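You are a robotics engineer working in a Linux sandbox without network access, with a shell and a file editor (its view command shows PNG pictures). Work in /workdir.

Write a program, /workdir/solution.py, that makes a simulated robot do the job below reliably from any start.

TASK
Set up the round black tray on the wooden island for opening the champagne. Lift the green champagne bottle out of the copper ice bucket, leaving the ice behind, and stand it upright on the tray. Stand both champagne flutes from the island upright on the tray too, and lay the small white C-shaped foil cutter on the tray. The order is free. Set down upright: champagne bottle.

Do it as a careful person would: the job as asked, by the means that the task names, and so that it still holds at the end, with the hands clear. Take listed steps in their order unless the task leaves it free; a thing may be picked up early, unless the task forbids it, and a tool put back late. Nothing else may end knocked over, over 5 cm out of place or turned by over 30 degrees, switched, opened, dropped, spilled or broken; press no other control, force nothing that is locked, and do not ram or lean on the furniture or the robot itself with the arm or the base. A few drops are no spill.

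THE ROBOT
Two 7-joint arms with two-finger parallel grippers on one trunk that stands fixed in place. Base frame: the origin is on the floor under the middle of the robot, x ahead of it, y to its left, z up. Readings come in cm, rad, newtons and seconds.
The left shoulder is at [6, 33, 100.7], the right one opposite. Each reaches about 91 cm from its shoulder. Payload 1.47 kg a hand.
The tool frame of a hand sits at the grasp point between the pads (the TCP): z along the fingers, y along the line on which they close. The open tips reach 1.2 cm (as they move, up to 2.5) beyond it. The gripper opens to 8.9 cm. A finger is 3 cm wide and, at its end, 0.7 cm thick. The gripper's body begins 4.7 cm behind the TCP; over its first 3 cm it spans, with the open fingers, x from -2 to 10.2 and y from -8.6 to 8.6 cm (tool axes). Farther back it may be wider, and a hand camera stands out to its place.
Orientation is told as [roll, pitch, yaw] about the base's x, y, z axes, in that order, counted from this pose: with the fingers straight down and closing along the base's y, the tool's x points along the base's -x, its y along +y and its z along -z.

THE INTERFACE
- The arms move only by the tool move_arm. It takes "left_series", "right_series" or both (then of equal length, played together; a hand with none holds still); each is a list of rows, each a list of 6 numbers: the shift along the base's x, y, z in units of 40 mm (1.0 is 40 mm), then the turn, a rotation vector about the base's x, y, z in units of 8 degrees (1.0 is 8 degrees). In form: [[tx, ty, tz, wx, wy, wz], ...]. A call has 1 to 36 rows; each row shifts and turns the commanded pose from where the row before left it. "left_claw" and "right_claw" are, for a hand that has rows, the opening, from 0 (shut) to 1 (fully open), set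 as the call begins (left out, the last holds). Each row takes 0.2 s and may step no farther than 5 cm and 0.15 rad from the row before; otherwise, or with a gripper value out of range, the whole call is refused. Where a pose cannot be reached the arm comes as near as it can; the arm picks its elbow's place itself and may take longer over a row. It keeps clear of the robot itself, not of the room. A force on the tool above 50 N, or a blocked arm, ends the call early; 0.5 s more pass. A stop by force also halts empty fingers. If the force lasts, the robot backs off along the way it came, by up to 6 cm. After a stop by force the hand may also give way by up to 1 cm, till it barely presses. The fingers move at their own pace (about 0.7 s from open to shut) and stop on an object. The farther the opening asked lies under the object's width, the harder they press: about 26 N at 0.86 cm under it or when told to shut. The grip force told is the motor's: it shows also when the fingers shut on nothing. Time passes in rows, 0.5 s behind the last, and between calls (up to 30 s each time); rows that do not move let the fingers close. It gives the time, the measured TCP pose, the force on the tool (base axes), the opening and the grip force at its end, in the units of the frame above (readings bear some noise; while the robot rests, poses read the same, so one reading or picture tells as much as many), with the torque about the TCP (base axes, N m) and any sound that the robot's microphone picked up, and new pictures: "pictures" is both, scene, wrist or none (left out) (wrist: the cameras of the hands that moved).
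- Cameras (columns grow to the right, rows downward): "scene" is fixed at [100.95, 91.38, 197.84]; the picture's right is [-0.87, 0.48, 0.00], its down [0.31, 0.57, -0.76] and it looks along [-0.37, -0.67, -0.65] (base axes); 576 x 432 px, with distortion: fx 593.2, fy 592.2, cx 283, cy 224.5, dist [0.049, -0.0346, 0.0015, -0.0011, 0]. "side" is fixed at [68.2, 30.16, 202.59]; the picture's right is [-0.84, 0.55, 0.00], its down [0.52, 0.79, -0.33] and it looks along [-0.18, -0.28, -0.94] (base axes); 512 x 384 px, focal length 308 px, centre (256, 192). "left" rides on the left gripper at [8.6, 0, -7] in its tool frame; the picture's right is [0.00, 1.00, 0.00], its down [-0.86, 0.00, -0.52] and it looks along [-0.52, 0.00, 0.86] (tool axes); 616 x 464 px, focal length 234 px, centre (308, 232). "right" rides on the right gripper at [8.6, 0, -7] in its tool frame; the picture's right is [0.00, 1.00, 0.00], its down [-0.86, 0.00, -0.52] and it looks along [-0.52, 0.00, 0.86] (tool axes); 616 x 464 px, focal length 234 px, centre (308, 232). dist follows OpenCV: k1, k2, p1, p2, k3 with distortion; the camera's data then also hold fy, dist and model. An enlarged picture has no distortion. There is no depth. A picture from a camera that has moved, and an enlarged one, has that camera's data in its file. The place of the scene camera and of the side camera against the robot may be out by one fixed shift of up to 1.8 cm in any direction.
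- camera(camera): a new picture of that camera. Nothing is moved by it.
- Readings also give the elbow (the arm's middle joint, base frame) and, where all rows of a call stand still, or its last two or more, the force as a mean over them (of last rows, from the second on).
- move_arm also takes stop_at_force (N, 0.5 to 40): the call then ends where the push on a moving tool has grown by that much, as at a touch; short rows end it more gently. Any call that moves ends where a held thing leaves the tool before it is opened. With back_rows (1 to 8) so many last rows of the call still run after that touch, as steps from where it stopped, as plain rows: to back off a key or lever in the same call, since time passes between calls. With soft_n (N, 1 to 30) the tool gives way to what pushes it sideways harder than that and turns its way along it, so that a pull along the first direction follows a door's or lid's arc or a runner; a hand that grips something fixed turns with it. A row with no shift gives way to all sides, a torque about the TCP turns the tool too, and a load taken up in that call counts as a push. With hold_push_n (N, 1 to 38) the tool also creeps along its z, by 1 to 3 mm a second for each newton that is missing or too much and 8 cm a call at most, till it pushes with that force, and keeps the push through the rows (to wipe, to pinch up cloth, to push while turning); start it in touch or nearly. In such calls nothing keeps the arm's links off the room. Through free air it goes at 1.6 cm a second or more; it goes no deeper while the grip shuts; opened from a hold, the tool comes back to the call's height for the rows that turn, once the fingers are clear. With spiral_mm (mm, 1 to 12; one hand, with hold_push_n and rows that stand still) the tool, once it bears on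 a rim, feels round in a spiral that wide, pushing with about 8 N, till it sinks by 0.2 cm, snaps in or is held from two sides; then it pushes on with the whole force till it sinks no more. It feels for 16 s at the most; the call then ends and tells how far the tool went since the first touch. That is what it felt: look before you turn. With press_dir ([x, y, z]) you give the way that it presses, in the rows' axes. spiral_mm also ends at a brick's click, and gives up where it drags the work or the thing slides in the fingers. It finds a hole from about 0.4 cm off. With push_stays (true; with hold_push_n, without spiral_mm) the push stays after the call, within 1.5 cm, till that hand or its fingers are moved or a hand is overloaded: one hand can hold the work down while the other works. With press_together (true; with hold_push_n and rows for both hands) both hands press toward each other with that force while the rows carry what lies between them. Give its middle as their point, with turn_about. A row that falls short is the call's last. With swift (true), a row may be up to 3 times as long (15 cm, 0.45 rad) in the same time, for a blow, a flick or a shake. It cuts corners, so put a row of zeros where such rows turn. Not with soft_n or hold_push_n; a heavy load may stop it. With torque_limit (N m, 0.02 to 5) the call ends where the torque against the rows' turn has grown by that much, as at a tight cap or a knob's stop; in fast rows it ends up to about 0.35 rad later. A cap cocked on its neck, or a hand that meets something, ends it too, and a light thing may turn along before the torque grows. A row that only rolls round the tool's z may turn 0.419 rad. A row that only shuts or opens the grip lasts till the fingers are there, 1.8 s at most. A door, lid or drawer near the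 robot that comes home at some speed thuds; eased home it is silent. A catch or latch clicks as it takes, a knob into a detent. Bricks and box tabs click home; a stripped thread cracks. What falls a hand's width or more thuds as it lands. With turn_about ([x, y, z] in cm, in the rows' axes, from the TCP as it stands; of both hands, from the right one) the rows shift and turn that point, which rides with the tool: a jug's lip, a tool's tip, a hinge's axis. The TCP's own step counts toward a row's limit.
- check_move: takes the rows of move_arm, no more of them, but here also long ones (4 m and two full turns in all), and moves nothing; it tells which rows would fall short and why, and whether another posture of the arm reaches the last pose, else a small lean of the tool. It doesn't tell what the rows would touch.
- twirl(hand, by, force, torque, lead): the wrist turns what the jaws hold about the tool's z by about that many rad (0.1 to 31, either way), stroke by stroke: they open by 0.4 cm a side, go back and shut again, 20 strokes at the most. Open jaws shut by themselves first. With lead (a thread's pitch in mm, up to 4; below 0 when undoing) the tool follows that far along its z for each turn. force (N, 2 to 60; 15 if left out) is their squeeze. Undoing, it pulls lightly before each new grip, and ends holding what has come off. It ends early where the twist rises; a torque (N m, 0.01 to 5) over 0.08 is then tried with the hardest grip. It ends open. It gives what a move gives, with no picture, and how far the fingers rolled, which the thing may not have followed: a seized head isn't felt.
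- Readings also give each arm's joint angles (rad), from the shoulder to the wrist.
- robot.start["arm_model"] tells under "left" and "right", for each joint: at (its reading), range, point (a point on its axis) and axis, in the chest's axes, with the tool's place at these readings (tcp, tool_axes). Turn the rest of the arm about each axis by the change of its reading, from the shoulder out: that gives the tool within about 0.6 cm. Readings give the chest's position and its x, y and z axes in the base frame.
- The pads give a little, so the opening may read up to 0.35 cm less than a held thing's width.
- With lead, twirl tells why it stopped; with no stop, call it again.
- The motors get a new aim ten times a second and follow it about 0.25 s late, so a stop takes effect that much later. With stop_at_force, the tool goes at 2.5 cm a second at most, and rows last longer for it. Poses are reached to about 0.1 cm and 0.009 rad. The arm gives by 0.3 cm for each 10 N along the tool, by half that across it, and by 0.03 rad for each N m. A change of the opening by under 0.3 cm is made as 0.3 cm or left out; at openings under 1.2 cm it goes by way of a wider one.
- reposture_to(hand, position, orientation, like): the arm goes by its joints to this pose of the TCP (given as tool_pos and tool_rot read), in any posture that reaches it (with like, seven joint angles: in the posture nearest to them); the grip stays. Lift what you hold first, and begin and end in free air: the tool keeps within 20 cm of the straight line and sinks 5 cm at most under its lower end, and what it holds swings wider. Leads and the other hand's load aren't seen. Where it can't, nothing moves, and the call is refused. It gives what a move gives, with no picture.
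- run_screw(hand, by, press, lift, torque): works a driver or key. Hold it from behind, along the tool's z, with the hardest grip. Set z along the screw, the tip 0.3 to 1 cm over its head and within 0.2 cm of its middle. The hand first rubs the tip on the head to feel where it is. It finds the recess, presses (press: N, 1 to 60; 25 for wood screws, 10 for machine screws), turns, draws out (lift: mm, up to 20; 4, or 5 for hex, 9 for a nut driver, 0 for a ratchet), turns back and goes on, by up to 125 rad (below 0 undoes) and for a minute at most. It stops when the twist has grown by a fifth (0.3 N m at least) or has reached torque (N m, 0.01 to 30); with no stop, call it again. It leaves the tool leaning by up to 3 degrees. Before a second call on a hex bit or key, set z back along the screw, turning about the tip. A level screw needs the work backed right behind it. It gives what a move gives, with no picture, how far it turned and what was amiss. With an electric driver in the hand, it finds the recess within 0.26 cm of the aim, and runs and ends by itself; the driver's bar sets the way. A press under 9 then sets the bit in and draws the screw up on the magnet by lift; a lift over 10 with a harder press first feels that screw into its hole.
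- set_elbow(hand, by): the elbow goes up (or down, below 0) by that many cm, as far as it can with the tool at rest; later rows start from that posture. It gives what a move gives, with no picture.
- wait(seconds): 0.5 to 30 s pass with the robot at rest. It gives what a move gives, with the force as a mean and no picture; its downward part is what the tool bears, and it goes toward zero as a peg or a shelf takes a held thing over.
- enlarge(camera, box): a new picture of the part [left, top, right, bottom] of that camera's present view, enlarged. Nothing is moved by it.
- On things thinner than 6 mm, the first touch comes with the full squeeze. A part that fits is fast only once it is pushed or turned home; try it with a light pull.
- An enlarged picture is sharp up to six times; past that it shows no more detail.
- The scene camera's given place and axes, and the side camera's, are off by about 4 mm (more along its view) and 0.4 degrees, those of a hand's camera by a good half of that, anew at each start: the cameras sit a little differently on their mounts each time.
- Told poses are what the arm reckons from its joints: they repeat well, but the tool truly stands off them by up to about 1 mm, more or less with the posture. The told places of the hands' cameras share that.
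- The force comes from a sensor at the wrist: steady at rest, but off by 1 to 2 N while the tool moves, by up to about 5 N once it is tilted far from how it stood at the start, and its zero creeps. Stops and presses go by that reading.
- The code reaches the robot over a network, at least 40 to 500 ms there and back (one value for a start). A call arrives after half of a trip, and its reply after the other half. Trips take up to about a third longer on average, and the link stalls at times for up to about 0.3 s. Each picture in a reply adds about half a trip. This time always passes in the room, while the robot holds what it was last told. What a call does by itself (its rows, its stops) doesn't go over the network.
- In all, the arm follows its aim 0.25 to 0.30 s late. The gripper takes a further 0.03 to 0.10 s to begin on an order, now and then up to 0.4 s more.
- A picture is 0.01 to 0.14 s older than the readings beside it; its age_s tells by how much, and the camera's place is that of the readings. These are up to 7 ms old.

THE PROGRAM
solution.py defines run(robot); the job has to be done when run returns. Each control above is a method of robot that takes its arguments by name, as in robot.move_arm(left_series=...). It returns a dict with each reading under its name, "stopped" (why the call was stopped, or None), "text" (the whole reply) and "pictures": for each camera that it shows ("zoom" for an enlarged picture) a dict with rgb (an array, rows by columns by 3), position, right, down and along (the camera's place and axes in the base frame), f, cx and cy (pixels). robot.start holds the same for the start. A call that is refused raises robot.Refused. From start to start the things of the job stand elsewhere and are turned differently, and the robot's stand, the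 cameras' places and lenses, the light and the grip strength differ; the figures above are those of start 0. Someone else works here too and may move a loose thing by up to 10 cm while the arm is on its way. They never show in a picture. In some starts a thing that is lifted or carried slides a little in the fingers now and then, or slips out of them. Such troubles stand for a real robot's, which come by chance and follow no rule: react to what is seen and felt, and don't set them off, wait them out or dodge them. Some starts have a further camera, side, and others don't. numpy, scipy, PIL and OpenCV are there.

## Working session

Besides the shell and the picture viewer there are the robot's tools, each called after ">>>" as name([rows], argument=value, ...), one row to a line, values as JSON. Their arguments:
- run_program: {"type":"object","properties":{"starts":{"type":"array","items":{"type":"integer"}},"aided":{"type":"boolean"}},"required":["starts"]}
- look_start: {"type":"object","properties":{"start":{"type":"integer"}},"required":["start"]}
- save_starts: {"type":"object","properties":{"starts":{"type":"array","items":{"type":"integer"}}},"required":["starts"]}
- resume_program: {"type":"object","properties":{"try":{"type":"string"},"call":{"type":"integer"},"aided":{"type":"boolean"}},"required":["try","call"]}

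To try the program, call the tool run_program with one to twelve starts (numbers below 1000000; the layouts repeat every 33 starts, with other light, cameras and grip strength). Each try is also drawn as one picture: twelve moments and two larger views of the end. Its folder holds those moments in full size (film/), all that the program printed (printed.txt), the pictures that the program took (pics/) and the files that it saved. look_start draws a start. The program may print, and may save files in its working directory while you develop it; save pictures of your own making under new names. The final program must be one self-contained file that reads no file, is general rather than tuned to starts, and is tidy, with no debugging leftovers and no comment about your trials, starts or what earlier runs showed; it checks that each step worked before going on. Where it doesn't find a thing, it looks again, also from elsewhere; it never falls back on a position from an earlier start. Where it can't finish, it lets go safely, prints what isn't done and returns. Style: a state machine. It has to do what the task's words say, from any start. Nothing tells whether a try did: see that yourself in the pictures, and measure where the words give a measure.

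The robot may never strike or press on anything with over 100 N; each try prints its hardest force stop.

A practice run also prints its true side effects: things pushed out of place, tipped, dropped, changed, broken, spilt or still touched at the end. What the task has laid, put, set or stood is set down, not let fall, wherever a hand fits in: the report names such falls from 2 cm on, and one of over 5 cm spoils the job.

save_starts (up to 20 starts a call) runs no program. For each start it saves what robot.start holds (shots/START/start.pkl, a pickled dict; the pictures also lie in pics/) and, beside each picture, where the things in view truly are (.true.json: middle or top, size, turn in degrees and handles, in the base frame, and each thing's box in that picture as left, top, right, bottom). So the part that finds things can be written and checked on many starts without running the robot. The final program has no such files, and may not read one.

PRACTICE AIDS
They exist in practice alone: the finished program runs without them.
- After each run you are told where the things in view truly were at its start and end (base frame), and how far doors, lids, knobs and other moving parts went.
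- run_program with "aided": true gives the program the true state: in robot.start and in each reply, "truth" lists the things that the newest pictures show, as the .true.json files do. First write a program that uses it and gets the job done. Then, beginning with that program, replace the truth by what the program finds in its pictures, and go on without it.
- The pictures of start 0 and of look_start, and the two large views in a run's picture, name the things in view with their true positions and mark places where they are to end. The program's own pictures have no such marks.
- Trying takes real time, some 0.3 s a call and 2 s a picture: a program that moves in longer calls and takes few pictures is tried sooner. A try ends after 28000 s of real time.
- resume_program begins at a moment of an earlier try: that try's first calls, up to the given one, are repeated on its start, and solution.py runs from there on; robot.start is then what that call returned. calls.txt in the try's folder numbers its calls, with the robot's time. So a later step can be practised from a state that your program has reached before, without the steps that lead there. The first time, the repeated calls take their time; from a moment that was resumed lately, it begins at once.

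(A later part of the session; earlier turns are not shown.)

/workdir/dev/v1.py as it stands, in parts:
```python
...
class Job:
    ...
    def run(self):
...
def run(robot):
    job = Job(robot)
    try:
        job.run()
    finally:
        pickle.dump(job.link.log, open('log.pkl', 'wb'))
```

```bash
cd /workdir; cut -c1-230 runs/007_start23/printed.txt; echo; cut -c1-200 runs/007_start12/printed.txt | sed -n 1,75p
```

```text
  [unfold] t=2.5 l p=[32.96, 30.0, 131.04] F=[-0.1, 0.0, 0.0] T=[0.0, -0.01, 0.0] gap=8.87 g=0.0 q=[ 0.66 -0.36 -0.32  1.3  -0.14  2.18 -2.85] 
  [unfold] t=2.5 r p=[32.97, -30.1, 130.98] F=[0.0, 0.1, -0.1] T=[-0.02, 0.0, 0.0] gap=8.87 g=0.0 q=[ 1.22 -0.47 -0.57  1.29 -0.31  2.23 -2.64] 
  [unfold] t=9.6 l p=[36.0, 27.98, 137.98] F=[-0.3, 0.0, 0.3] T=[-0.01, -0.04, -0.08] gap=8.87 g=0.2 q=[ 0.1  -0.94  0.    2.    0.09  1.1  -0.09] 
  [unfold] t=9.6 r p=[35.93, -28.0, 137.97] F=[0.2, -0.6, 0.4] T=[-0.01, 0.01, 0.11] gap=8.87 g=0.1 q=[ 0.57 -0.96 -0.17  1.98 -0.2   1.14  0.04] 
  [survey2] t=13.0 l p=[55.01, 25.99, 136.04] F=[-0.1, 0.1, 0.4] T=[-0.02, -0.01, -0.1] gap=8.87 g=0.1 q=[ 0.02 -0.43  0.09  1.8   0.03  0.8   0.01] 
  [survey2] t=13.0 r p=[45.0, -14.98, 137.96] F=[0.0, -0.8, 0.7] T=[-0.01, 0.02, 0.12] gap=8.87 g=0.1 q=[ 0.68 -0.61 -0.16  1.87 -0.12  0.9   0.03] 
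  [survey2] t=15.7 l p=[35.96, 28.06, 137.96] F=[0.1, 0.2, 0.4] T=[-0.01, -0.01, -0.11] gap=8.87 g=0.1 q=[ 0.24 -0.91 -0.12  1.97  0.19  1.16 -0.32] 
  plan bottle [ 36.82 -48.95 122.39  -0.18   0.3 ] cost 1.1 room 7.8 stretch 24.9
  plan bottle [ 36.82 -48.95 122.39  -0.18   0.3 ] cost 1.1 room 7.8 stretch 24.9
  travel room 4.7 hazard 0.1 [ 31.38 -35.63 124.39  -0.04   0.49  29.02 -39.05 124.39  -0.03   0.56] [ 27.96 -47.38 124.39  -0.18   0.3 ]
  [bottle standoff] t=19.7 r p=[27.99, -47.39, 124.37] F=[0.4, -0.4, 0.5] T=[-0.01, 0.05, 0.1] gap=8.87 g=0.0 q=[ 0.13 -1.72 -0.4   2.71 -0.61  0.85  0.13] 
  [bottle around] t=21.9 r p=[36.85, -48.89, 122.42] F=[0.4, -0.7, 0.5] T=[0.0, 0.05, 0.15] gap=8.87 g=0.2 q=[ 0.13 -1.37 -0.55  2.73 -0.76  0.46  0.23] 
  [bottle grip] t=23.9 r p=[36.88, -48.96, 122.42] F=[0.0, -0.5, 0.6] T=[-0.01, 0.07, 0.14] gap=3.56 g=19.8 q=[ 0.15 -1.38 -0.56  2.73 -0.79  0.47  0.24] 
  [bottle lift] t=28.4 r p=[36.72, -48.97, 139.36] F=[1.1, -0.8, -12.1] T=[0.01, 0.13, 0.14] gap=3.41 g=19.8 q=[ 0.33 -1.12 -0.38  2.17 -0.59  0.78  0.2 ] 
  INHAND bottle lift [ 0.38  0.07 -1.06] tilt 1
  place [ 43.77 -18.42 113.79  -0.24   0.3 ] room 13.2 stretch 26.4
  travel room 3.5 hazard 0.5 [ 40.   -30.7  139.36  -0.19   0.3   42.89 -22.75 139.36  -0.21   0.3 ] [ 43.77 -18.42 139.36  -0.24   0.3 ]
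  [bottle carry] t=33.2 r p=[43.81, -18.37, 139.35] F=[0.8, -1.0, -12.5] T=[-0.01, 0.07, 0.15] gap=3.41 g=19.9 q=[ 0.04 -0.73  0.38  1.99 -0.59  0.84  0.86] 
  [bottle carry] t=36.0 r p=[43.74, -18.64, 117.3] F=[0.3, -0.6, -12.5] T=[-0.02, 0.1, 0.13] gap=3.41 g=20.3 q=[-0.07 -0.98  0.51  2.66 -0.74  0.41  1.26] 
  INHAND bottle carry [ 0.26  0.14 -1.1 ] tilt 1
  [bottle down] t=39.5 r p=[43.71, -18.41, 114.79] F=[1.5, 0.1, -6.6] T=[0.09, -0.01, 0.14] gap=3.41 g=20.3 q=[-0.11 -1.    0.56  2.71 -0.78  0.35  1.35] ["stopped in row 14 (right hand): the force on the tool changed by as much a
  touch at 1.0013439380015967
  [bottle down] t=41.6 r p=[43.73, -18.41, 114.64] F=[0.8, -2.0, -6.9] T=[-0.23, 0.01, 0.12] gap=6.39 g=0.1 q=[-0.12 -1.    0.57  2.71 -0.78  0.35  1.35] 
  [bottle placed] t=44.5 r p=[35.09, -16.31, 116.55] F=[1.2, 0.4, 1.1] T=[0.01, 0.03, 0.14] gap=6.48 g=0.2 q=[ 0.21 -1.21  0.58  2.73 -0.59  0.71  1.24] 
MOVED bottle placed bottle [ 44.05 -18.49  88.4 ] [ 39.  -14.8  88.2] tilt 6
  [bottle placed] t=46.0 r p=[35.1, -16.34, 116.52] F=[0.6, -0.9, 0.5] T=[0.0, 0.06, 0.15] gap=8.87 g=0.2 q=[ 0.21 -1.21  0.58  2.73 -0.59  0.71  1.24] 
  travel room -0.2 hazard 42.5 [ 27.14  -9.21 126.5   -0.11   0.32  31.16 -21.54 135.23   0.56   0.88] [ 38.   -25.   138.     0.94   0.6 ]
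  [park] t=51.4 r p=[37.97, -25.03, 138.02] F=[0.2, -0.4, 0.6] T=[-0.06, -0.01, 0.05] gap=8.87 g=0.0 q=[ 1.13 -0.97 -0.47  1.84 -0.16  1.24 -0.32] 
  plan flute [ 32.38  17.98 113.34  -0.52   0.75] cost 0.2 room 25.4 stretch 25.0
  plan flute [ 74.85  14.49 113.34  -0.26   0.75] cost 0.2 room 4.4 stretch 53.7
  plan flute [ 32.38  17.98 113.34  -0.52   0.75] cost 0.2 room 25.4 stretch 25.0
  travel room 3.2 hazard 0.6 [ 32.32  25.24 131.36  -0.49   0.65  30.72  22.93 129.39  -0.45   0.73] [ 28.91  19.96 120.84  -0.52   0.75]
  [flute standoff] t=53.9 l p=[28.89, 19.9, 120.82] F=[0.1, 0.1, 0.4] T=[0.01, 0.0, -0.09] gap=8.87 g=0.1 q=[ 0.25 -1.3   0.08  2.53  0.26  1.11 -0.23] 
  [flute around] t=56.1 l p=[32.4, 18.06, 113.35] F=[0.0, 0.1, 0.3] T=[0.0, -0.03, -0.08] gap=8.87 g=0.1 q=[ 0.27 -1.28  0.14  2.76  0.32  0.86 -0.25] 
  [flute grip] t=57.9 l p=[32.4, 18.06, 113.33] F=[-0.2, 0.2, 0.2] T=[0.03, -0.07, -0.07] gap=5.67 g=19.7 q=[ 0.27 -1.29  0.14  2.76  0.32  0.86 -0.25] 
  [flute lift] t=59.6 l p=[32.45, 17.98, 117.6] F=[0.2, 0.0, -1.5] T=[0.0, -0.03, -0.07] gap=5.67 g=19.5 q=[ 0.26 -1.22  0.12  2.62  0.3   0.93 -0.24] 
  INHAND flute lift [ 0.25 -0.38 -0.4 ] tilt 1
  place [ 57.57 -12.94 113.74  -0.73   0.75] room 6.3 stretch 51.9
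  travel room 5.3 hazard 0.0 [ 40.82   7.67 117.6   -0.59   0.75  49.19  -2.63 117.6   -0.66   0.75] [ 57.57 -12.94 117.6   -0.73   0.75]
  [flute carry] t=64.4 l p=[57.6, -12.96, 117.58] F=[0.3, 0.1, -1.3] T=[0.01, -0.01, -0.07] gap=5.67 g=19.9 q=[ 0.21  0.23  0.58  1.59 -0.24  0.55  0.15] 
  INHAND flute carry [ 0.2  -0.24 -0.28] tilt 0
  [flute down] t=68.7 l p=[57.52, -13.04, 113.73] F=[0.5, -0.1, 0.5] T=[0.01, -0.06, -0.08] gap=5.67 g=20.1 q=[ 0.22  0.23  0.56  1.69 -0.27  0.44  0.18] ["stopped in row 17 (left hand): the force on the tool changed by as much as
  touch at -0.010819380011668045
  [flute down] t=70.3 l p=[57.52, -13.03, 113.73] F=[0.3, 0.0, 0.5] T=[0.03, 0.01, -0.07] gap=8.65 g=0.0 q=[ 0.22  0.23  0.56  1.69 -0.27  0.44  0.18] 
  [flute placed] t=72.3 l p=[54.5, -10.31, 121.23] F=[0.2, 0.2, 0.3] T=[-0.01, -0.02, -0.08] gap=8.65 g=0.1 q=[ 0.14  0.06  0.61  1.66 -0.06  0.61  0.03] 
  [flute placed] t=73.7 l p=[54.5, -10.29, 121.23] F=[0.1, 0.1, 0.3] T=[0.01, -0.03, -0.07] gap=8.87 g=0.0 q=[ 0.14  0.06  0.61  1.66 -0.06  0.61  0.03] 
  plan flute [ 74.8   14.51 113.28  -0.26   0.6 ] cost 0.2 room 19.5 stretch 50.8
  plan flute [ 74.8   14.51 113.28  -0.26   0.6 ] cost 0.2 room 19.5 stretch 50.8
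  travel room 3.2 hazard 0.6 [ 56.94   0.59 127.57  -0.74   0.63  58.75   3.97 127.89  -0.63   0.69] [ 70.94  15.55 120.78  -0.26   0.6 ]
  [flute standoff] t=77.3 l p=[70.92, 15.57, 120.8] F=[0.0, 0.2, 0.4] T=[-0.01, 0.0, -0.1] gap=8.87 g=0.1 q=[-0.08  0.08  0.35  1.75 -0.09  0.35  0.06] 
  [flute around] t=79.5 l p=[74.88, 14.53, 113.29] F=[0.1, 0.2, 0.5] T=[-0.02, 0.01, -0.12] gap=8.87 g=0.2 q=[-0.01  0.26  0.29  1.74 -0.23  0.2   0.18] 
  [flute grip] t=81.3 l p=[74.86, 14.54, 113.3] F=[0.0, -0.1, 0.4] T=[0.02, -0.01, -0.09] gap=5.67 g=19.9 q=[-0.01  0.26  0.29  1.74 -0.24  0.2   0.18] 
  [flute lift] t=83.1 l p=[74.72, 14.48, 117.62] F=[0.3, 0.0, -1.2] T=[0.0, 0.02, -0.1] gap=5.67 g=19.8 q=[-0.04  0.23  0.33  1.66 -0.18  0.29  0.12] 
  INHAND flute lift [ 0.48 -0.18 -0.32] tilt 1
  place [ 55.62  -1.39 113.68  -0.71   0.6 ] room 4.7 stretch 41.4
  travel room 5.2 hazard 0.0 [ 68.35   9.19 117.62  -0.41   0.6   61.98   3.9  117.62  -0.56   0.6 ] [ 55.62  -1.39 117.62  -0.71   0.6 ]
  [flute carry] t=86.5 l p=[55.62, -1.44, 117.58] F=[0.3, 0.2, -1.2] T=[0.01, 0.0, -0.1] gap=5.67 g=19.6 q=[ 0.07 -0.16  0.53  2.05  0.5   0.3  -0.49] 
  INHAND flute carry [ 0.28 -0.26 -0.28] tilt 0
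  [flute down] t=90.6 l p=[55.72, -1.46, 113.69] F=[0.6, -0.1, 0.5] T=[0.01, -0.04, -0.08] gap=5.67 g=19.6 q=[ 0.13 -0.12  0.5   2.13  0.63  0.18 -0.62] ["stopped in row 17 (left hand): the force on the tool changed by as much as 
  touch at 0.007678763302479297
  [flute down] t=92.0 l p=[55.62, -1.38, 113.72] F=[0.4, 0.2, 0.2] T=[0.0, -0.02, -0.11] gap=8.65 g=0.1 q=[ 0.13 -0.13  0.5   2.13  0.63  0.18 -0.62] 
  [flute placed] t=94.1 l p=[52.67, 1.23, 121.26] F=[0.4, 0.0, 0.3] T=[0.01, -0.01, -0.09] gap=8.65 g=0.1 q=[ 0.1  -0.31  0.44  2.09  0.59  0.42 -0.55] 
  [flute placed] t=95.5 l p=[52.68, 1.21, 121.22] F=[0.4, 0.1, 0.3] T=[0.02, -0.01, -0.1] gap=8.65 g=0.0 q=[ 0.1  -0.31  0.44  2.09  0.6   0.42 -0.55] 
  plan cutter [28.65 -2.24 90.45 -1.76  1.57] cost 3.3 room 5.4 stretch 37.2
  plan cutter [28.65 -2.24 90.45 -1.76  1.57] cost 3.3 room 5.4 stretch 37.2
  travel room 3.2 hazard 0.6 [ 42.81   5.44 118.2   -1.     0.93  34.85   3.03 111.67  -1.27   1.2 ] [28.65 -2.24 97.45 -1.76  1.57]
  [cutter standoff] t=99.2 l p=[28.59, -2.28, 97.42] F=[0.3, 0.0, 0.1] T=[0.0, 0.05, 0.0] gap=8.87 g=0.1 q=[ 0.36 -0.21  0.6   2.2   0.13  1.12 -0.87] 
  [cutter around] t=101.2 l p=[29.14, -2.38, 91.27] F=[4.1, 4.0, 13.7] T=[-0.04, -0.58, 0.15] gap=8.99 g=1.5 q=[ 0.36 -0.13  0.63  2.33  0.07  0.9  -0.81] 
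  [cutter grip] t=104.0 l p=[28.67, -2.53, 91.5] F=[-3.8, 2.1, 19.7] T=[-0.14, 0.44, 0.01] gap=3.91 g=3.5 q=[ 0.36 -0.12  0.63  2.31  0.1   0.93 -0.84] 
  [cutter lift] t=106.3 l p=[28.66, -1.88, 93.71] F=[0.2, 0.2, 0.0] T=[-0.01, 0.04, 0.0] gap=3.44 g=0.0 q=[ 0.36 -0.17  0.62  2.28  0.1   1.01 -0.84] 
  INHAND cutter lift [-0.85 -0.06 -3.26] tilt 0
LOST cutter cutter lift [{'name': 'champagne bottle', 'centre': [37.8, -12.5, 103.4], 'size': [8.8, 8.8, 30.0], 'yaw': 85.0, 'tilt': 0, 'foot_top_z': [88.4, 118.4]}, {'name': 'round tray', 'centre': [46.3, -7.9, 89.2], 'size': [35
  [cutter lost] t=108.1 l p=[28.66, -1.88, 93.71] F=[0.1, 0.2, 0.0] T=[-0.02, 0.02, 0.0] gap=8.87 g=0.0 q=[ 0.36 -0.17  0.62  2.28  0.1   1.01 -0.84] 
LOST2 [{'name': 'champagne bottle', 'centre': [37.8, -12.5, 103.4], 'size': [8.8, 8.8, 30.0], 'yaw': 85.0, 'tilt': 0, 'foot_top_z': [88.4, 118.4]}, {'name': 'round tray', 'centre': [46.3, -7.9, 89.2], 'size': [35.0, 35.0, 2.4], 'y
  [cutter lost] t=110.2 l p=[28.74, -1.88, 100.75] F=[0.1, 0.3, 0.0] T=[-0.05, 0.03, 0.0] gap=8.87 g=0.1 q=[ 0.31 -0.25  0.62  2.13  0.14  1.22 -0.89] 
MOVED cutter lost cutter [28.65 -2.24 88.  ] [27.81 -1.94 88.  ] tilt 0
  plan cutter [27.81 -1.94 90.45 -1.61  1.57] cost 3.2 room 5.0 stretch 36.6
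  plan cutter [27.81 -1.94 90.45 -1.61  1.57] cost 3.2 room 5.0 stretch 36.6
  travel room 5.2 hazard 0.0 [28.43 -1.9  99.65 -1.71  1.57 28.12 -1.92 98.55 -1.66  1.57] [27.81 -1.94 97.45 -1.61  1.57]
  [cutter standoff] t=111.9 l p=[27.72, -1.98, 97.43] F=[0.3, 0.2, 0.2] T=[-0.02, 0.05, 0.0] gap=8.87 g=0.1 q=[ 0.3  -0.24  0.66  2.22  0.16  1.13 -0.72] 
  [cutter around] t=113.9 l p=[27.84, -1.89, 90.43] F=[0.2, 0.3, 0.2] T=[-0.04, 0.04, 0.01] gap=8.87 g=0.1 q=[ 0.3  -0.15  0.69  2.35  0.12  0.9  -0.68] 
  [cutter grip] t=120.1 l p=[28.02, -2.14, 91.01] F=[0.8, 0.8, 8.8] T=[0.07, -0.24, -0.46] gap=5.49 g=20.7 q=[ 0.31 -0.16  0.69  2.35  0.12  0.9  -0.7 ] ['heard: thud']
  [cutter lift] t=121.9 l p=[27.62, -1.74, 94.21] F=[-1.3, 0.5, 1.0] T=[-0.03, 0.05, 0.0] gap=3.53 g=0.8 q=[ 0.31 -0.21  0.66  2.29  0.16  1.04 -0.71] 
  INHAND cutter lift [ 0.64  0.19 -2.76] tilt 36
MOVED tray [ 49. -10.  88.] [46.1 -7.3 88. ] [{'name': 'champagne bottle', 'centre': [37.7, -12.3, 103.4], 'size': [8.8, 8.8, 30.0], 'yaw': 88.0, 'tilt': 0, 'foot_top_z': [88.4, 118.4]}, {'name': 'round tray', 'centre': [46.1, -7.
  place [37.99 -0.56 90.85 -0.56  1.57] room 3.7 stretch 41.5
  travel room 4.2 hazard 0.1 [29.76  4.67 94.21 -1.27  1.57 36.73  3.87 94.21 -0.84  1.57] [37.99 -0.56 94.21 -0.56  1.57]
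  [cutter carry] t=125.5 l p=[37.97, -0.59, 94.19] F=[0.1, 0.2, 0.2] T=[-0.03, 0.03, 0.0] gap=3.47 g=0.1 q=[ 0.12  0.01  0.69  2.1  -0.01  1.03  0.27] 
  INHAND cutter carry [-6.51  7.79 -3.74] tilt 0
LOST cutter cutter carry [{'name': 'champagne bottle', 'centre': [38.0, -12.2, 103.4], 'size': [8.8, 8.8, 30.0], 'yaw': 87.0, 'tilt': 0, 'foot_top_z': [88.4, 118.4]}, {'name': 'round tray', 'centre': [46.4, -7.3, 89.2], 'size': [3
  [cutter lost] t=127.3 l p=[37.99, -0.54, 94.19] F=[0.2, 0.2, 0.2] T=[-0.03, 0.04, 0.0] gap=8.83 g=0.0 q=[ 0.12  0.01  0.69  2.1  -0.01  1.03  0.26] 
LOST2 [{'name': 'champagne bottle', 'centre': [38.0, -12.2, 103.4], 'size': [8.8, 8.8, 30.0], 'yaw': 87.0, 'tilt': 0, 'foot_top_z': [88.4, 118.4]}, {'name': 'round tray', 'centre': [46.4, -7.3, 89.2], 'size': [35.0, 35.0, 2.4], 'y
  [cutter lost] t=129.4 l p=[38.01, -0.49, 101.25] F=[0.0, 0.1, 0.2] T=[-0.01, 0.0, 0.0] gap=8.83 g=0.1 q=[ 0.12 -0.06  0.67  1.96  0.03  1.23  0.23] 
MOVED cutter lost cutter [27.81 -1.94 88.  ] [31.46  7.2  88.  ] tilt 0
  plan cutter [31.46  7.2  90.45 -1.82  1.57] cost 1.9 room 9.5 stretch 32.1
  plan cutter [31.46  7.2  90.45 -1.82  1.57] cost 1.9 room 9.5 stretch 32.1
  travel room 3.9 hazard 0.3 [ 35.98   3.56 100.59  -0.95   1.48  32.81   6.53  98.06  -1.42   1.56] [31.46  7.2  97.45 -1.82  1.57]
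  [cutter standoff] t=132.9 l p=[31.46, 7.14, 97.39] F=[0.3, 0.2, 0.2] T=[-0.01, 0.05, 0.0] gap=8.83 g=0.0 q=[ 0.31 -0.4   0.43  2.38  0.18  1.14 -1.18] 
  [cutter around] t=134.9 l p=[31.9, 7.03, 91.29] F=[3.7, 2.3, 12.1] T=[-0.08, -0.54, 0.08] gap=8.99 g=2.0 q=[ 0.31 -0.33  0.46  2.51  0.17  0.91 -1.16] 
  [cutter grip] t=141.1 l p=[31.81, 6.83, 91.61] F=[-0.2, 0.7, 19.9] T=[-0.1, 0.39, -0.01] gap=4.03 g=4.4 q=[ 0.31 -0.32  0.46  2.49  0.18  0.94 -1.17] 
  [cutter lift] t=142.9 l p=[31.09, 7.5, 93.63] F=[0.3, 0.1, 0.2] T=[-0.01, 0.04, 0.01] gap=3.53 g=0.0 q=[ 0.32 -0.37  0.45  2.47  0.18  1.03 -1.17] 
  INHAND cutter lift [-0.35  0.55 -3.18] tilt 0
LOST cutter cutter lift [{'name': 'champagne bottle', 'centre': [37.3, -11.4, 103.4], 'size': [8.8, 8.8, 30.0], 'yaw': 94.0, 'tilt': 0, 'foot_top_z': [88.4, 118.4]}, {'name': 'round tray', 'centre': [45.0, -5.5, 89.2], 'size': [35
  [cutter lost] t=144.9 l p=[31.1, 7.51, 93.63] F=[0.2, 0.1, 0.2] T=[0.0, 0.04, 0.0] gap=8.87 g=0.1 q=[ 0.32 -0.37  0.45  2.47  0.18  1.03 -1.17] 
LOST2 [{'name': 'champagne bottle', 'centre': [37.3, -11.4, 103.4], 'size': [8.8, 8.8, 30.0], 'yaw': 94.0, 'tilt': 0, 'foot_top_z': [88.4, 118.4]}, {'name': 'round tray', 'centre': [45.0, -5.5, 89.2], 'size': [35.0, 35.0, 2.4], 'y
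  [cutter lost] t=147.0 l p=[31.1, 7.57, 100.65] F=[0.3, 0.1, 0.0] T=[0.01, 0.04, 0.0] gap=8.87 g=0.1 q=[ 0.29 -0.44  0.43  2.31  0.18  1.25 -1.19] 
MOVED cutter lost cutter [31.46  7.2  88.  ] [30.74  8.05 88.  ] tilt 0
  plan cutter [30.74  8.05 90.45 -1.69  1.57] cost 1.9 room 9.9 stretch 31.1
  travel room 10.9 hazard 0.0 [ 32.73  14.38 111.77  -1.64   1.25  34.37  21.19 122.88  -1.47   0.93] [ 36.    28.   134.    -1.29   0.6 ]
  [final] t=151.1 l p=[35.98, 27.98, 134.0] F=[0.4, 0.2, 0.5] T=[0.05, -0.02, -0.07] gap=8.87 g=0.0 q=[ 0.2  -0.58 -0.43  1.77  0.74  1.73 -1.27] 

  [unfold] t=2.3 l p=[33.0, 30.05, 130.98] F=[-0.3, 0.2, -0.5] T=[-0.02, -0.04, 0.01] gap=8.88 g=0.1 q=[ 0.7  -0.36 -0.34  1.31 -0.14  2.18 -2.85] 
  [unfold] t=2.3 r p=[33.0, -30.02, 130.96] F=[0.0, 0.0, -0.2] T=[0.01, 0.01, 0.0] gap=8.88 g=0.0 q=[ 0.72 -0.37 -0.35  1.31 -0.15  2.18 -2.84] 
  [unfold] t=9.4 l p=[36.08, 28.02, 137.94] F=[0.0, -0.2, -0.8] T=[0.01, -0.09, 0.03] gap=8.88 g=0.1 q=[ 0.12 -0.93 -0.    2.    0.07  1.11 -0.08] 
  [unfold] t=9.4 r p=[35.95, -28.04, 138.03] F=[0.3, -0.2, -0.1] T=[0.04, 0.03, 0.04] gap=8.88 g=0.2 q=[ 0.21 -0.93 -0.08  1.99  0.14  1.13 -0.23] 
  [survey2] t=13.6 l p=[54.92, 25.95, 136.02] F=[-0.3, -0.1, -0.4] T=[0.01, -0.07, 0.03] gap=8.88 g=0.2 q=[ 0.04 -0.43  0.08  1.81  0.01  0.78  0.02] 
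  [survey2] t=13.6 r p=[45.05, -14.97, 137.93] F=[0.2, -0.3, 0.3] T=[0.01, 0.05, 0.05] gap=8.88 g=0.1 q=[ 0.28 -0.59  0.07  1.85  0.2   0.92 -0.18] 
  [survey2] t=16.6 l p=[35.98, 28.0, 138.02] F=[-0.2, 0.1, -0.2] T=[-0.01, -0.04, 0.01] gap=8.88 g=0.0 q=[ 0.26 -0.92 -0.13  1.97  0.17  1.15 -0.32] 
  plan bottle [ 56.81 -43.94 122.36  -0.21   0.2 ] cost 0.0 room 6.6 stretch 32.5
  plan bottle [ 56.81 -43.94 122.36  -0.21   0.2 ] cost 0.0 room 6.6 stretch 32.5
  travel room 5.6 hazard 0.0 [ 46.04 -23.99 133.4    0.26   0.47  47.03 -33.02 128.88   0.02   0.33] [ 48.01 -42.04 124.36  -0.21   0.2 ]
  [bottle standoff] t=20.0 r p=[47.98, -42.02, 124.47] F=[0.1, -0.4, 0.3] T=[0.05, 0.05, 0.04] gap=8.88 g=0.0 q=[-0.21 -0.82  0.02  2.68  0.09 -0.09 -0.07] 
  [bottle around] t=22.4 r p=[56.9, -43.94, 122.36] F=[0.3, -0.2, -0.1] T=[0.03, 0.0, 0.03] gap=8.88 g=0.1 q=[-0.18 -0.43 -0.01  2.5   0.07 -0.3  -0.07] 
  [bottle grip] t=24.6 r p=[56.87, -43.96, 122.35] F=[0.0, -0.6, 0.4] T=[0.06, 0.02, 0.05] gap=3.51 g=27.6 q=[-0.18 -0.43 -0.01  2.5   0.07 -0.3  -0.07] 
  [bottle lift] t=29.2 r p=[56.88, -43.95, 139.43] F=[0.5, -0.3, -12.6] T=[0.02, 0.06, 0.0] gap=3.51 g=27.9 q=[-0.25 -0.45  0.04  2.02  0.06  0.2  -0.04] 
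  INHAND bottle lift [ 0.42 -0.05 -0.33] tilt 1
  place [ 65.95 -14.51 113.76   0.3    0.2 ] room 5.7 stretch 38.5
  travel room 3.5 hazard 0.4 [ 65.07 -24.85 139.43  -0.07   0.2   63.11 -22.07 139.43   0.01   0.2 ] [ 65.95 -14.51 139.43   0.3    0.2 ]
  [bottle carry] t=34.3 r p=[65.91, -14.64, 139.44] F=[0.4, -0.4, -12.7] T=[-0.02, 0.09, 0.06] gap=3.48 g=27.9 q=[-0.12 -0.1   0.4   1.7   0.14  0.17 -0.11] 
  [bottle carry] t=38.4 r p=[65.94, -14.45, 117.26] F=[0.1, -0.5, -12.7] T=[-0.02, 0.13, 0.07] gap=3.48 g=27.7 q=[ 0.95  0.01 -0.65  2.24 -0.02 -0.47  0.02] 
  INHAND bottle carry [ 0.36  0.25 -0.56] tilt 2
  [bottle down] t=42.5 r p=[66.02, -14.44, 114.23] F=[1.3, 0.2, -6.0] T=[0.06, 0.0, 0.09] gap=3.48 g=28.3 q=[ 0.91  0.08 -0.65  2.27 -0.1  -0.58  0.12] ["stopped in row 16 (right hand): the force on t
  touch at 0.47039920076147723
  [bottle down] t=45.6 r p=[65.94, -14.51, 113.97] F=[0.2, -0.7, 0.4] T=[0.02, 0.06, 0.1] gap=6.51 g=0.0 q=[ 0.9   0.08 -0.65  2.28 -0.1  -0.59  0.13] 
  [bottle placed] t=47.7 r p=[57.32, -17.09, 115.98] F=[0.2, -0.5, 0.0] T=[0.04, 0.03, 0.09] gap=6.51 g=0.0 q=[ 0.85 -0.3  -0.42  2.55  0.32 -0.55 -0.37] 
MOVED bottle placed bottle [ 66.23 -14.43  88.4 ] [ 66.8 -14.1  88.4] tilt 0
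  [bottle placed] t=49.5 r p=[57.36, -17.14, 115.93] F=[0.0, -0.6, 0.2] T=[0.04, 0.04, 0.09] gap=8.88 g=0.2 q=[ 0.86 -0.3  -0.42  2.55  0.32 -0.56 -0.36] 
  travel room 6.5 hazard 0.0 [ 50.91 -19.76 123.29   0.39   0.33  44.45 -22.38 130.64   0.48   0.47] [ 38.   -25.   138.     0.57   0.6 ]
  [park] t=52.9 r p=[37.94, -24.99, 138.08] F=[0.2, -0.1, 0.2] T=[0.0, 0.06, 0.03] gap=8.88 g=0.1 q=[ 0.21 -0.83 -0.1   1.95  0.34  1.14 -0.47] 
  plan flute [ 66.75  34.39 113.22   0.02   0.45] cost 2.7 room 22.9 stretch 38.9
  plan flute [ 94.22  24.7  113.07   0.21   0.15] cost 48.2 room 2.1 stretch 65.1
  plan flute [ 66.75  34.39 113.22   0.02   0.45] cost 2.7 room 22.9 stretch 38.9
  travel room 3.2 hazard 0.6 [ 44.46  30.09 131.86  -0.29   0.55  52.85  32.18 125.72  -0.13   0.5 ] [ 61.25  34.26 119.59   0.02   0.45]
  [flute standoff] t=56.3 l p=[61.24, 34.3, 119.57] F=[0.0, -0.1, -0.7] T=[0.02, -0.1, 0.01] gap=8.88 g=0.1 q=[-0.06 -0.34  0.05  2.32  0.09  0.04 -0.07] 
  [flute around] t=58.8 l p=[66.75, 34.37, 113.24] F=[-0.3, 0.2, -0.4] T=[0.0, -0.08, -0.02] gap=8.88 g=0.2 q=[-0.02 -0.09  0.02  2.27  0.09 -0.16 -0.08] 
  [flute grip] t=60.8 l p=[66.72, 34.38, 113.24] F=[-0.3, 0.3, -0.2] T=[0.0, -0.09, 0.0] gap=5.61 g=28.5 q=[-0.02 -0.09  0.02  2.27  0.09 -0.16 -0.08] 
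  [flute lift] t=62.7 l p=[66.74, 34.38, 117.57] F=[-0.1, -0.2, -2.6] T=[0.03, -0.15, 0.03] gap=5.61 g=28.1 q=[-0.08 -0.13  0.06  2.19  0.07 -0.03 -0.06] 
  INHAND flute lift [ 0.46  0.02 -0.27] tilt 0
  place [ 78.03  -5.64 113.62  -0.79   0.45] room 4.1 stretch 59.9
  travel room 5.1 hazard 0.1 [ 70.5   21.04 117.57  -0.25   0.45  74.27   7.7  117.57  -0.52   0.45] [ 78.03  -5.64 117.57  -0.79   0.45]
  [flute carry] t=67.8 l p=[77.98, -5.61, 117.58] F=[0.0, 0.1, -1.8] T=[-0.04, -0.03, -0.02] gap=5.61 g=28.2 q=[ 0.33  0.65  0.22  1.09  0.53  0.39 -0.74] 
  INHAND flute carry [ 0.32 -0.29 -0.38] tilt 0
  [flute down] t=72.2 l p=[77.94, -5.49, 113.64] F=[0.1, -0.3, -0.7] T=[-0.07, -0.04, 0.02] gap=5.61 g=27.9 q=[ 0.28  0.65  0.3   1.2   0.59  0.29 -0.85] ["stopped in row 17 (left hand): the force on 
  touch at 0.022517232944380794
  [flute down] t=74.0 l p=[77.97, -5.56, 113.65] F=[0.0, -0.9, -0.6] T=[0.02, -0.05, 0.08] gap=8.64 g=0.0 q=[ 0.28  0.65  0.31  1.19  0.59  0.29 -0.86] 
  [flute placed] t=76.1 l p=[74.15, -1.57, 120.04] F=[0.1, -0.5, -0.9] T=[-0.05, -0.08, 0.04] gap=8.64 g=0.2 q=[ 0.19  0.42  0.33  1.36  0.63  0.37 -0.86] 
  [flute placed] t=77.6 l p=[74.14, -1.61, 120.05] F=[0.0, -0.4, -0.7] T=[-0.04, -0.07, 0.04] gap=8.88 g=0.0 q=[ 0.19  0.42  0.33  1.36  0.63  0.37 -0.86] 
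  plan flute [ 94.22  24.84 113.12  -0.09   0.25] cost 1.7 room 20.8 stretch 63.8
  plan flute [ 94.22  24.84 113.12  -0.09   0.25] cost 1.7 room 20.8 stretch 63.8
  travel room 3.2 hazard 0.6 [ 71.59   7.6  121.83  -0.56   0.33  77.23  15.58 118.    -0.22   0.58] [ 86.75  25.54 118.    -0.09   0.25]
  [flute standoff] t=81.4 l p=[86.73, 25.58, 118.0] F=[-0.2, -0.2, -0.5] T=[0.01, -0.09, 0.04] gap=8.88 g=0.0 q=[ 0.12  0.59  0.    1.35  0.22 -0.12 -0.2 ] 
  [flute around] t=83.7 l p=[94.2, 24.76, 113.1] F=[0.1, -0.4, -0.7] T=[0.02, -0.11, 0.06] gap=8.88 g=0.0 q=[ 0.14  1.02 -0.07  0.77  0.2   0.04 -0.14] 
  [flute grip] t=85.8 l p=[94.19, 24.72, 113.07] F=[-0.1, -0.1, -0.4] T=[0.01, -0.13, 0.05] gap=5.73 g=28.0 q=[ 0.14  1.02 -0.07  0.77  0.2   0.04 -0.14] 
  [flute lift] t=88.0 l p=[94.21, 24.85, 117.41] F=[0.3, -0.5, -2.3] T=[0.0, -0.11, 0.07] gap=5.73 g=27.7 q=[ 0.13  1.07 -0.11  0.56  0.18  0.19 -0.09] 
  INHAND flute lift [ 0.59 -0.05 -0.01] tilt 0
  place [ 73.3    4.99 113.52  -0.5    0.25] room 4.7 stretch 48.7
  travel room 5.0 hazard 2.6 [ 81.1   12.76 117.41  -0.21   0.25  78.21  10.26 117.41  -0.27   0.25] [ 73.3    4.99 117.41  -0.5    0.25]
  [flute carry] t=92.1 l p=[73.28, 4.99, 117.37] F=[0.6, -0.4, -2.4] T=[-0.03, -0.09, -0.01] gap=5.73 g=27.5 q=[-0.09  0.34  0.52  1.8  -0.14 -0.27 -0.05] 
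  INHAND flute carry [ 0.42 -0.19 -0.07] tilt 0
  [flute down] t=96.4 l p=[73.35, 4.94, 113.44] F=[0.4, -0.5, -1.0] T=[-0.04, -0.18, 0.01] gap=5.73 g=28.5 q=[-0.07  0.4   0.5   1.85 -0.14 -0.38 -0.07] ["stopped in row 17 (left hand): the force on t
  touch at -0.08370197962726422
  [flute down] t=97.9 l p=[73.35, 4.95, 113.44] F=[0.1, -0.3, -1.0] T=[-0.04, -0.12, 0.04] gap=8.64 g=0.2 q=[-0.07  0.4   0.5   1.85 -0.14 -0.38 -0.07] 
  [flute placed] t=100.0 l p=[66.69, 8.54, 118.29] F=[0.0, -0.7, -0.6] T=[-0.02, -0.09, 0.07] gap=8.64 g=0.0 q=[-0.62  0.13  0.91  2.06 -0.55 -0.35  0.37] 
  [flute placed] t=101.8 l p=[66.71, 8.62, 118.25] F=[0.3, -0.4, -0.8] T=[-0.04, -0.1, 0.03] gap=8.88 g=0.1 q=[-0.62  0.13  0.91  2.06 -0.55 -0.35  0.37] 
  plan cutter [48.76  8.71 90.45 -1.88  1.57] cost 2.5 room 13.3 stretch 44.0
  plan cutter [48.76  8.71 90.45 -1.88  1.57] cost 2.5 room 13.3 stretch 44.0
  travel room 4.2 hazard 0.1 [ 60.73   8.65 111.32  -0.96   0.69  54.75   8.68 104.38  -1.42   1.13] [48.76  8.71 97.45 -1.88  1.57]
  [cutter standoff] t=106.2 l p=[48.81, 8.81, 97.48] F=[0.3, -0.4, -0.1] T=[0.07, 0.04, 0.01] gap=8.88 g=0.1 q=[-0.77  0.85  1.7   1.88 -0.85  1.47 -0.77] 
  [cutter around] t=108.3 l p=[48.77, 8.61, 90.43] F=[0.1, 0.1, -0.4] T=[-0.01, 0.01, 0.0] gap=8.88 g=0.0 q=[-0.74  0.91  1.58  1.98 -0.94  1.34 -0.72] 
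  [cutter grip] t=110.3 l p=[48.72, 8.61, 90.48] F=[0.3, -0.6, 0.2] T=[0.08, 0.05, 0.0] gap=4.71 g=27.3 q=[-0.74  0.91  1.58  1.98 -0.94  1.34 -0.72] ['heard: thud']
  [cutter lift] t=112.3 l p=[48.78, 8.74, 94.73] F=[0.3, -0.1, -0.9] T=[0.03, 0.05, -0.01] gap=4.71 g=27.9 q=[-0.76  0.87  1.66  1.92 -0.89  1.42 -0.74] 
  INHAND cutter lift [ 0.36 -0.67 -0.08] tilt 0
  place [59.49 -0.43 90.85 -0.31  1.57] room 3.8 stretch 57.4
  travel room 3.8 hazard 0.3 [49.72  6.68 94.73 -1.39  1.57 54.17  4.19 94.73 -0.75  1.57] [59.49 -0.43 94.73 -0.31  1.57]
  [cutter carry] t=117.2 l p=[59.52, -0.5, 94.65] F=[-0.2, -0.1, -0.5] T=[0.02, -0.02, 0.0] gap=4.71 g=27.8 q=[-0.08  0.85  1.08  1.26 -0.74  1.44  0.62] 
  INHAND cutter carry [0.71 0.34 0.  ] tilt 0
```

View /workdir/runs/007_start23/film.png

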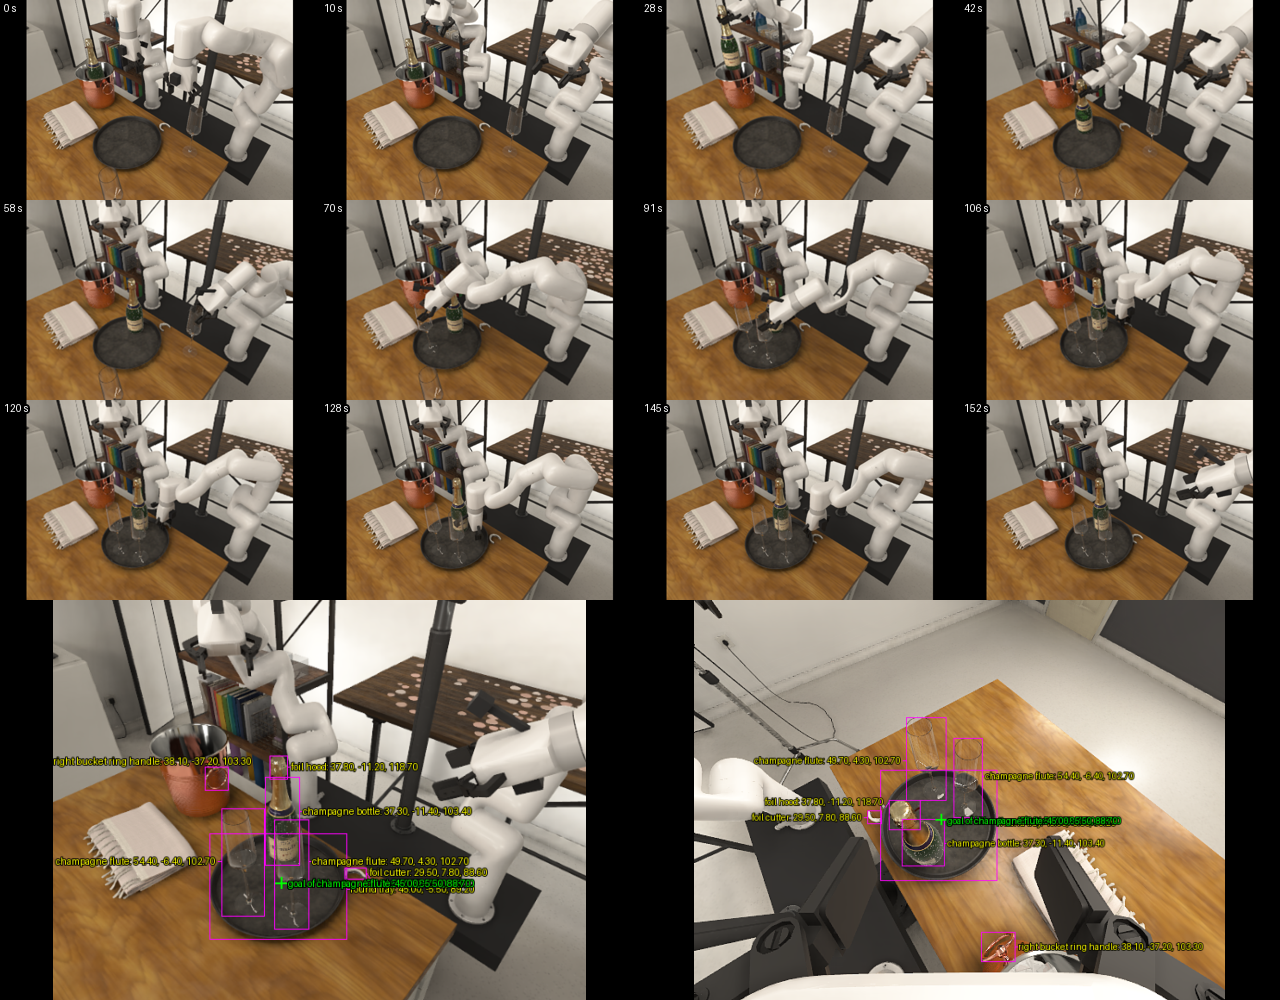

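```bash
cd /workdir; cat > dev/logs.py <<'E'
import pickle, cv2, numpy as np, glob
def load(run):
    if not run.startswith('/'): run='/workdir/runs/'+run
    L=pickle.load(open(run+'/log.pkl','rb'))
    for p in L:
        if 'png' in p: p['rgb']=cv2.imdecode(p['png'],1)
    return L
def tile(ims,out,cols=4,W=480,labels=None):
    H=W*3//4; o=[]
    for i,im in enumerate(ims):
        s=min(W/im.shape[1],H/im.shape[0]); im=cv2.resize(im,None,fx=s,fy=s,interpolation=cv2.INTER_AREA if s<1 else cv2.INTER_CUBIC)[:H,:W]
        if im.ndim==2: im=np.dstack([im]*3)
        c=np.zeros((H,W,3),np.uint8); c[:im.shape[0],:im.shape[1]]=im[:,:,::-1]
        if labels: cv2.putText(c,labels[i],(4,14),0,0.45,(255,0,255),1)
        o.append(c)
    while len(o)%cols: o.append(o[0]*0)
    cv2.imwrite(out,np.vstack([np.hstack(o[i:i+cols]) for i in range(0,len(o),cols)]))
E
python3 - <<'E'
import sys; sys.path.insert(0,'/workdir/dev')
from logs import *
L=load('007_start23'); S=[p for p in L if p['tag'].startswith(('survey','bottle'))]
tile([p['rgb'] for p in S],'/tmp/v/a.png',4,480,[p['tag']+' '+p['cam'] for p in S])
E
```

```text
(no output)
```

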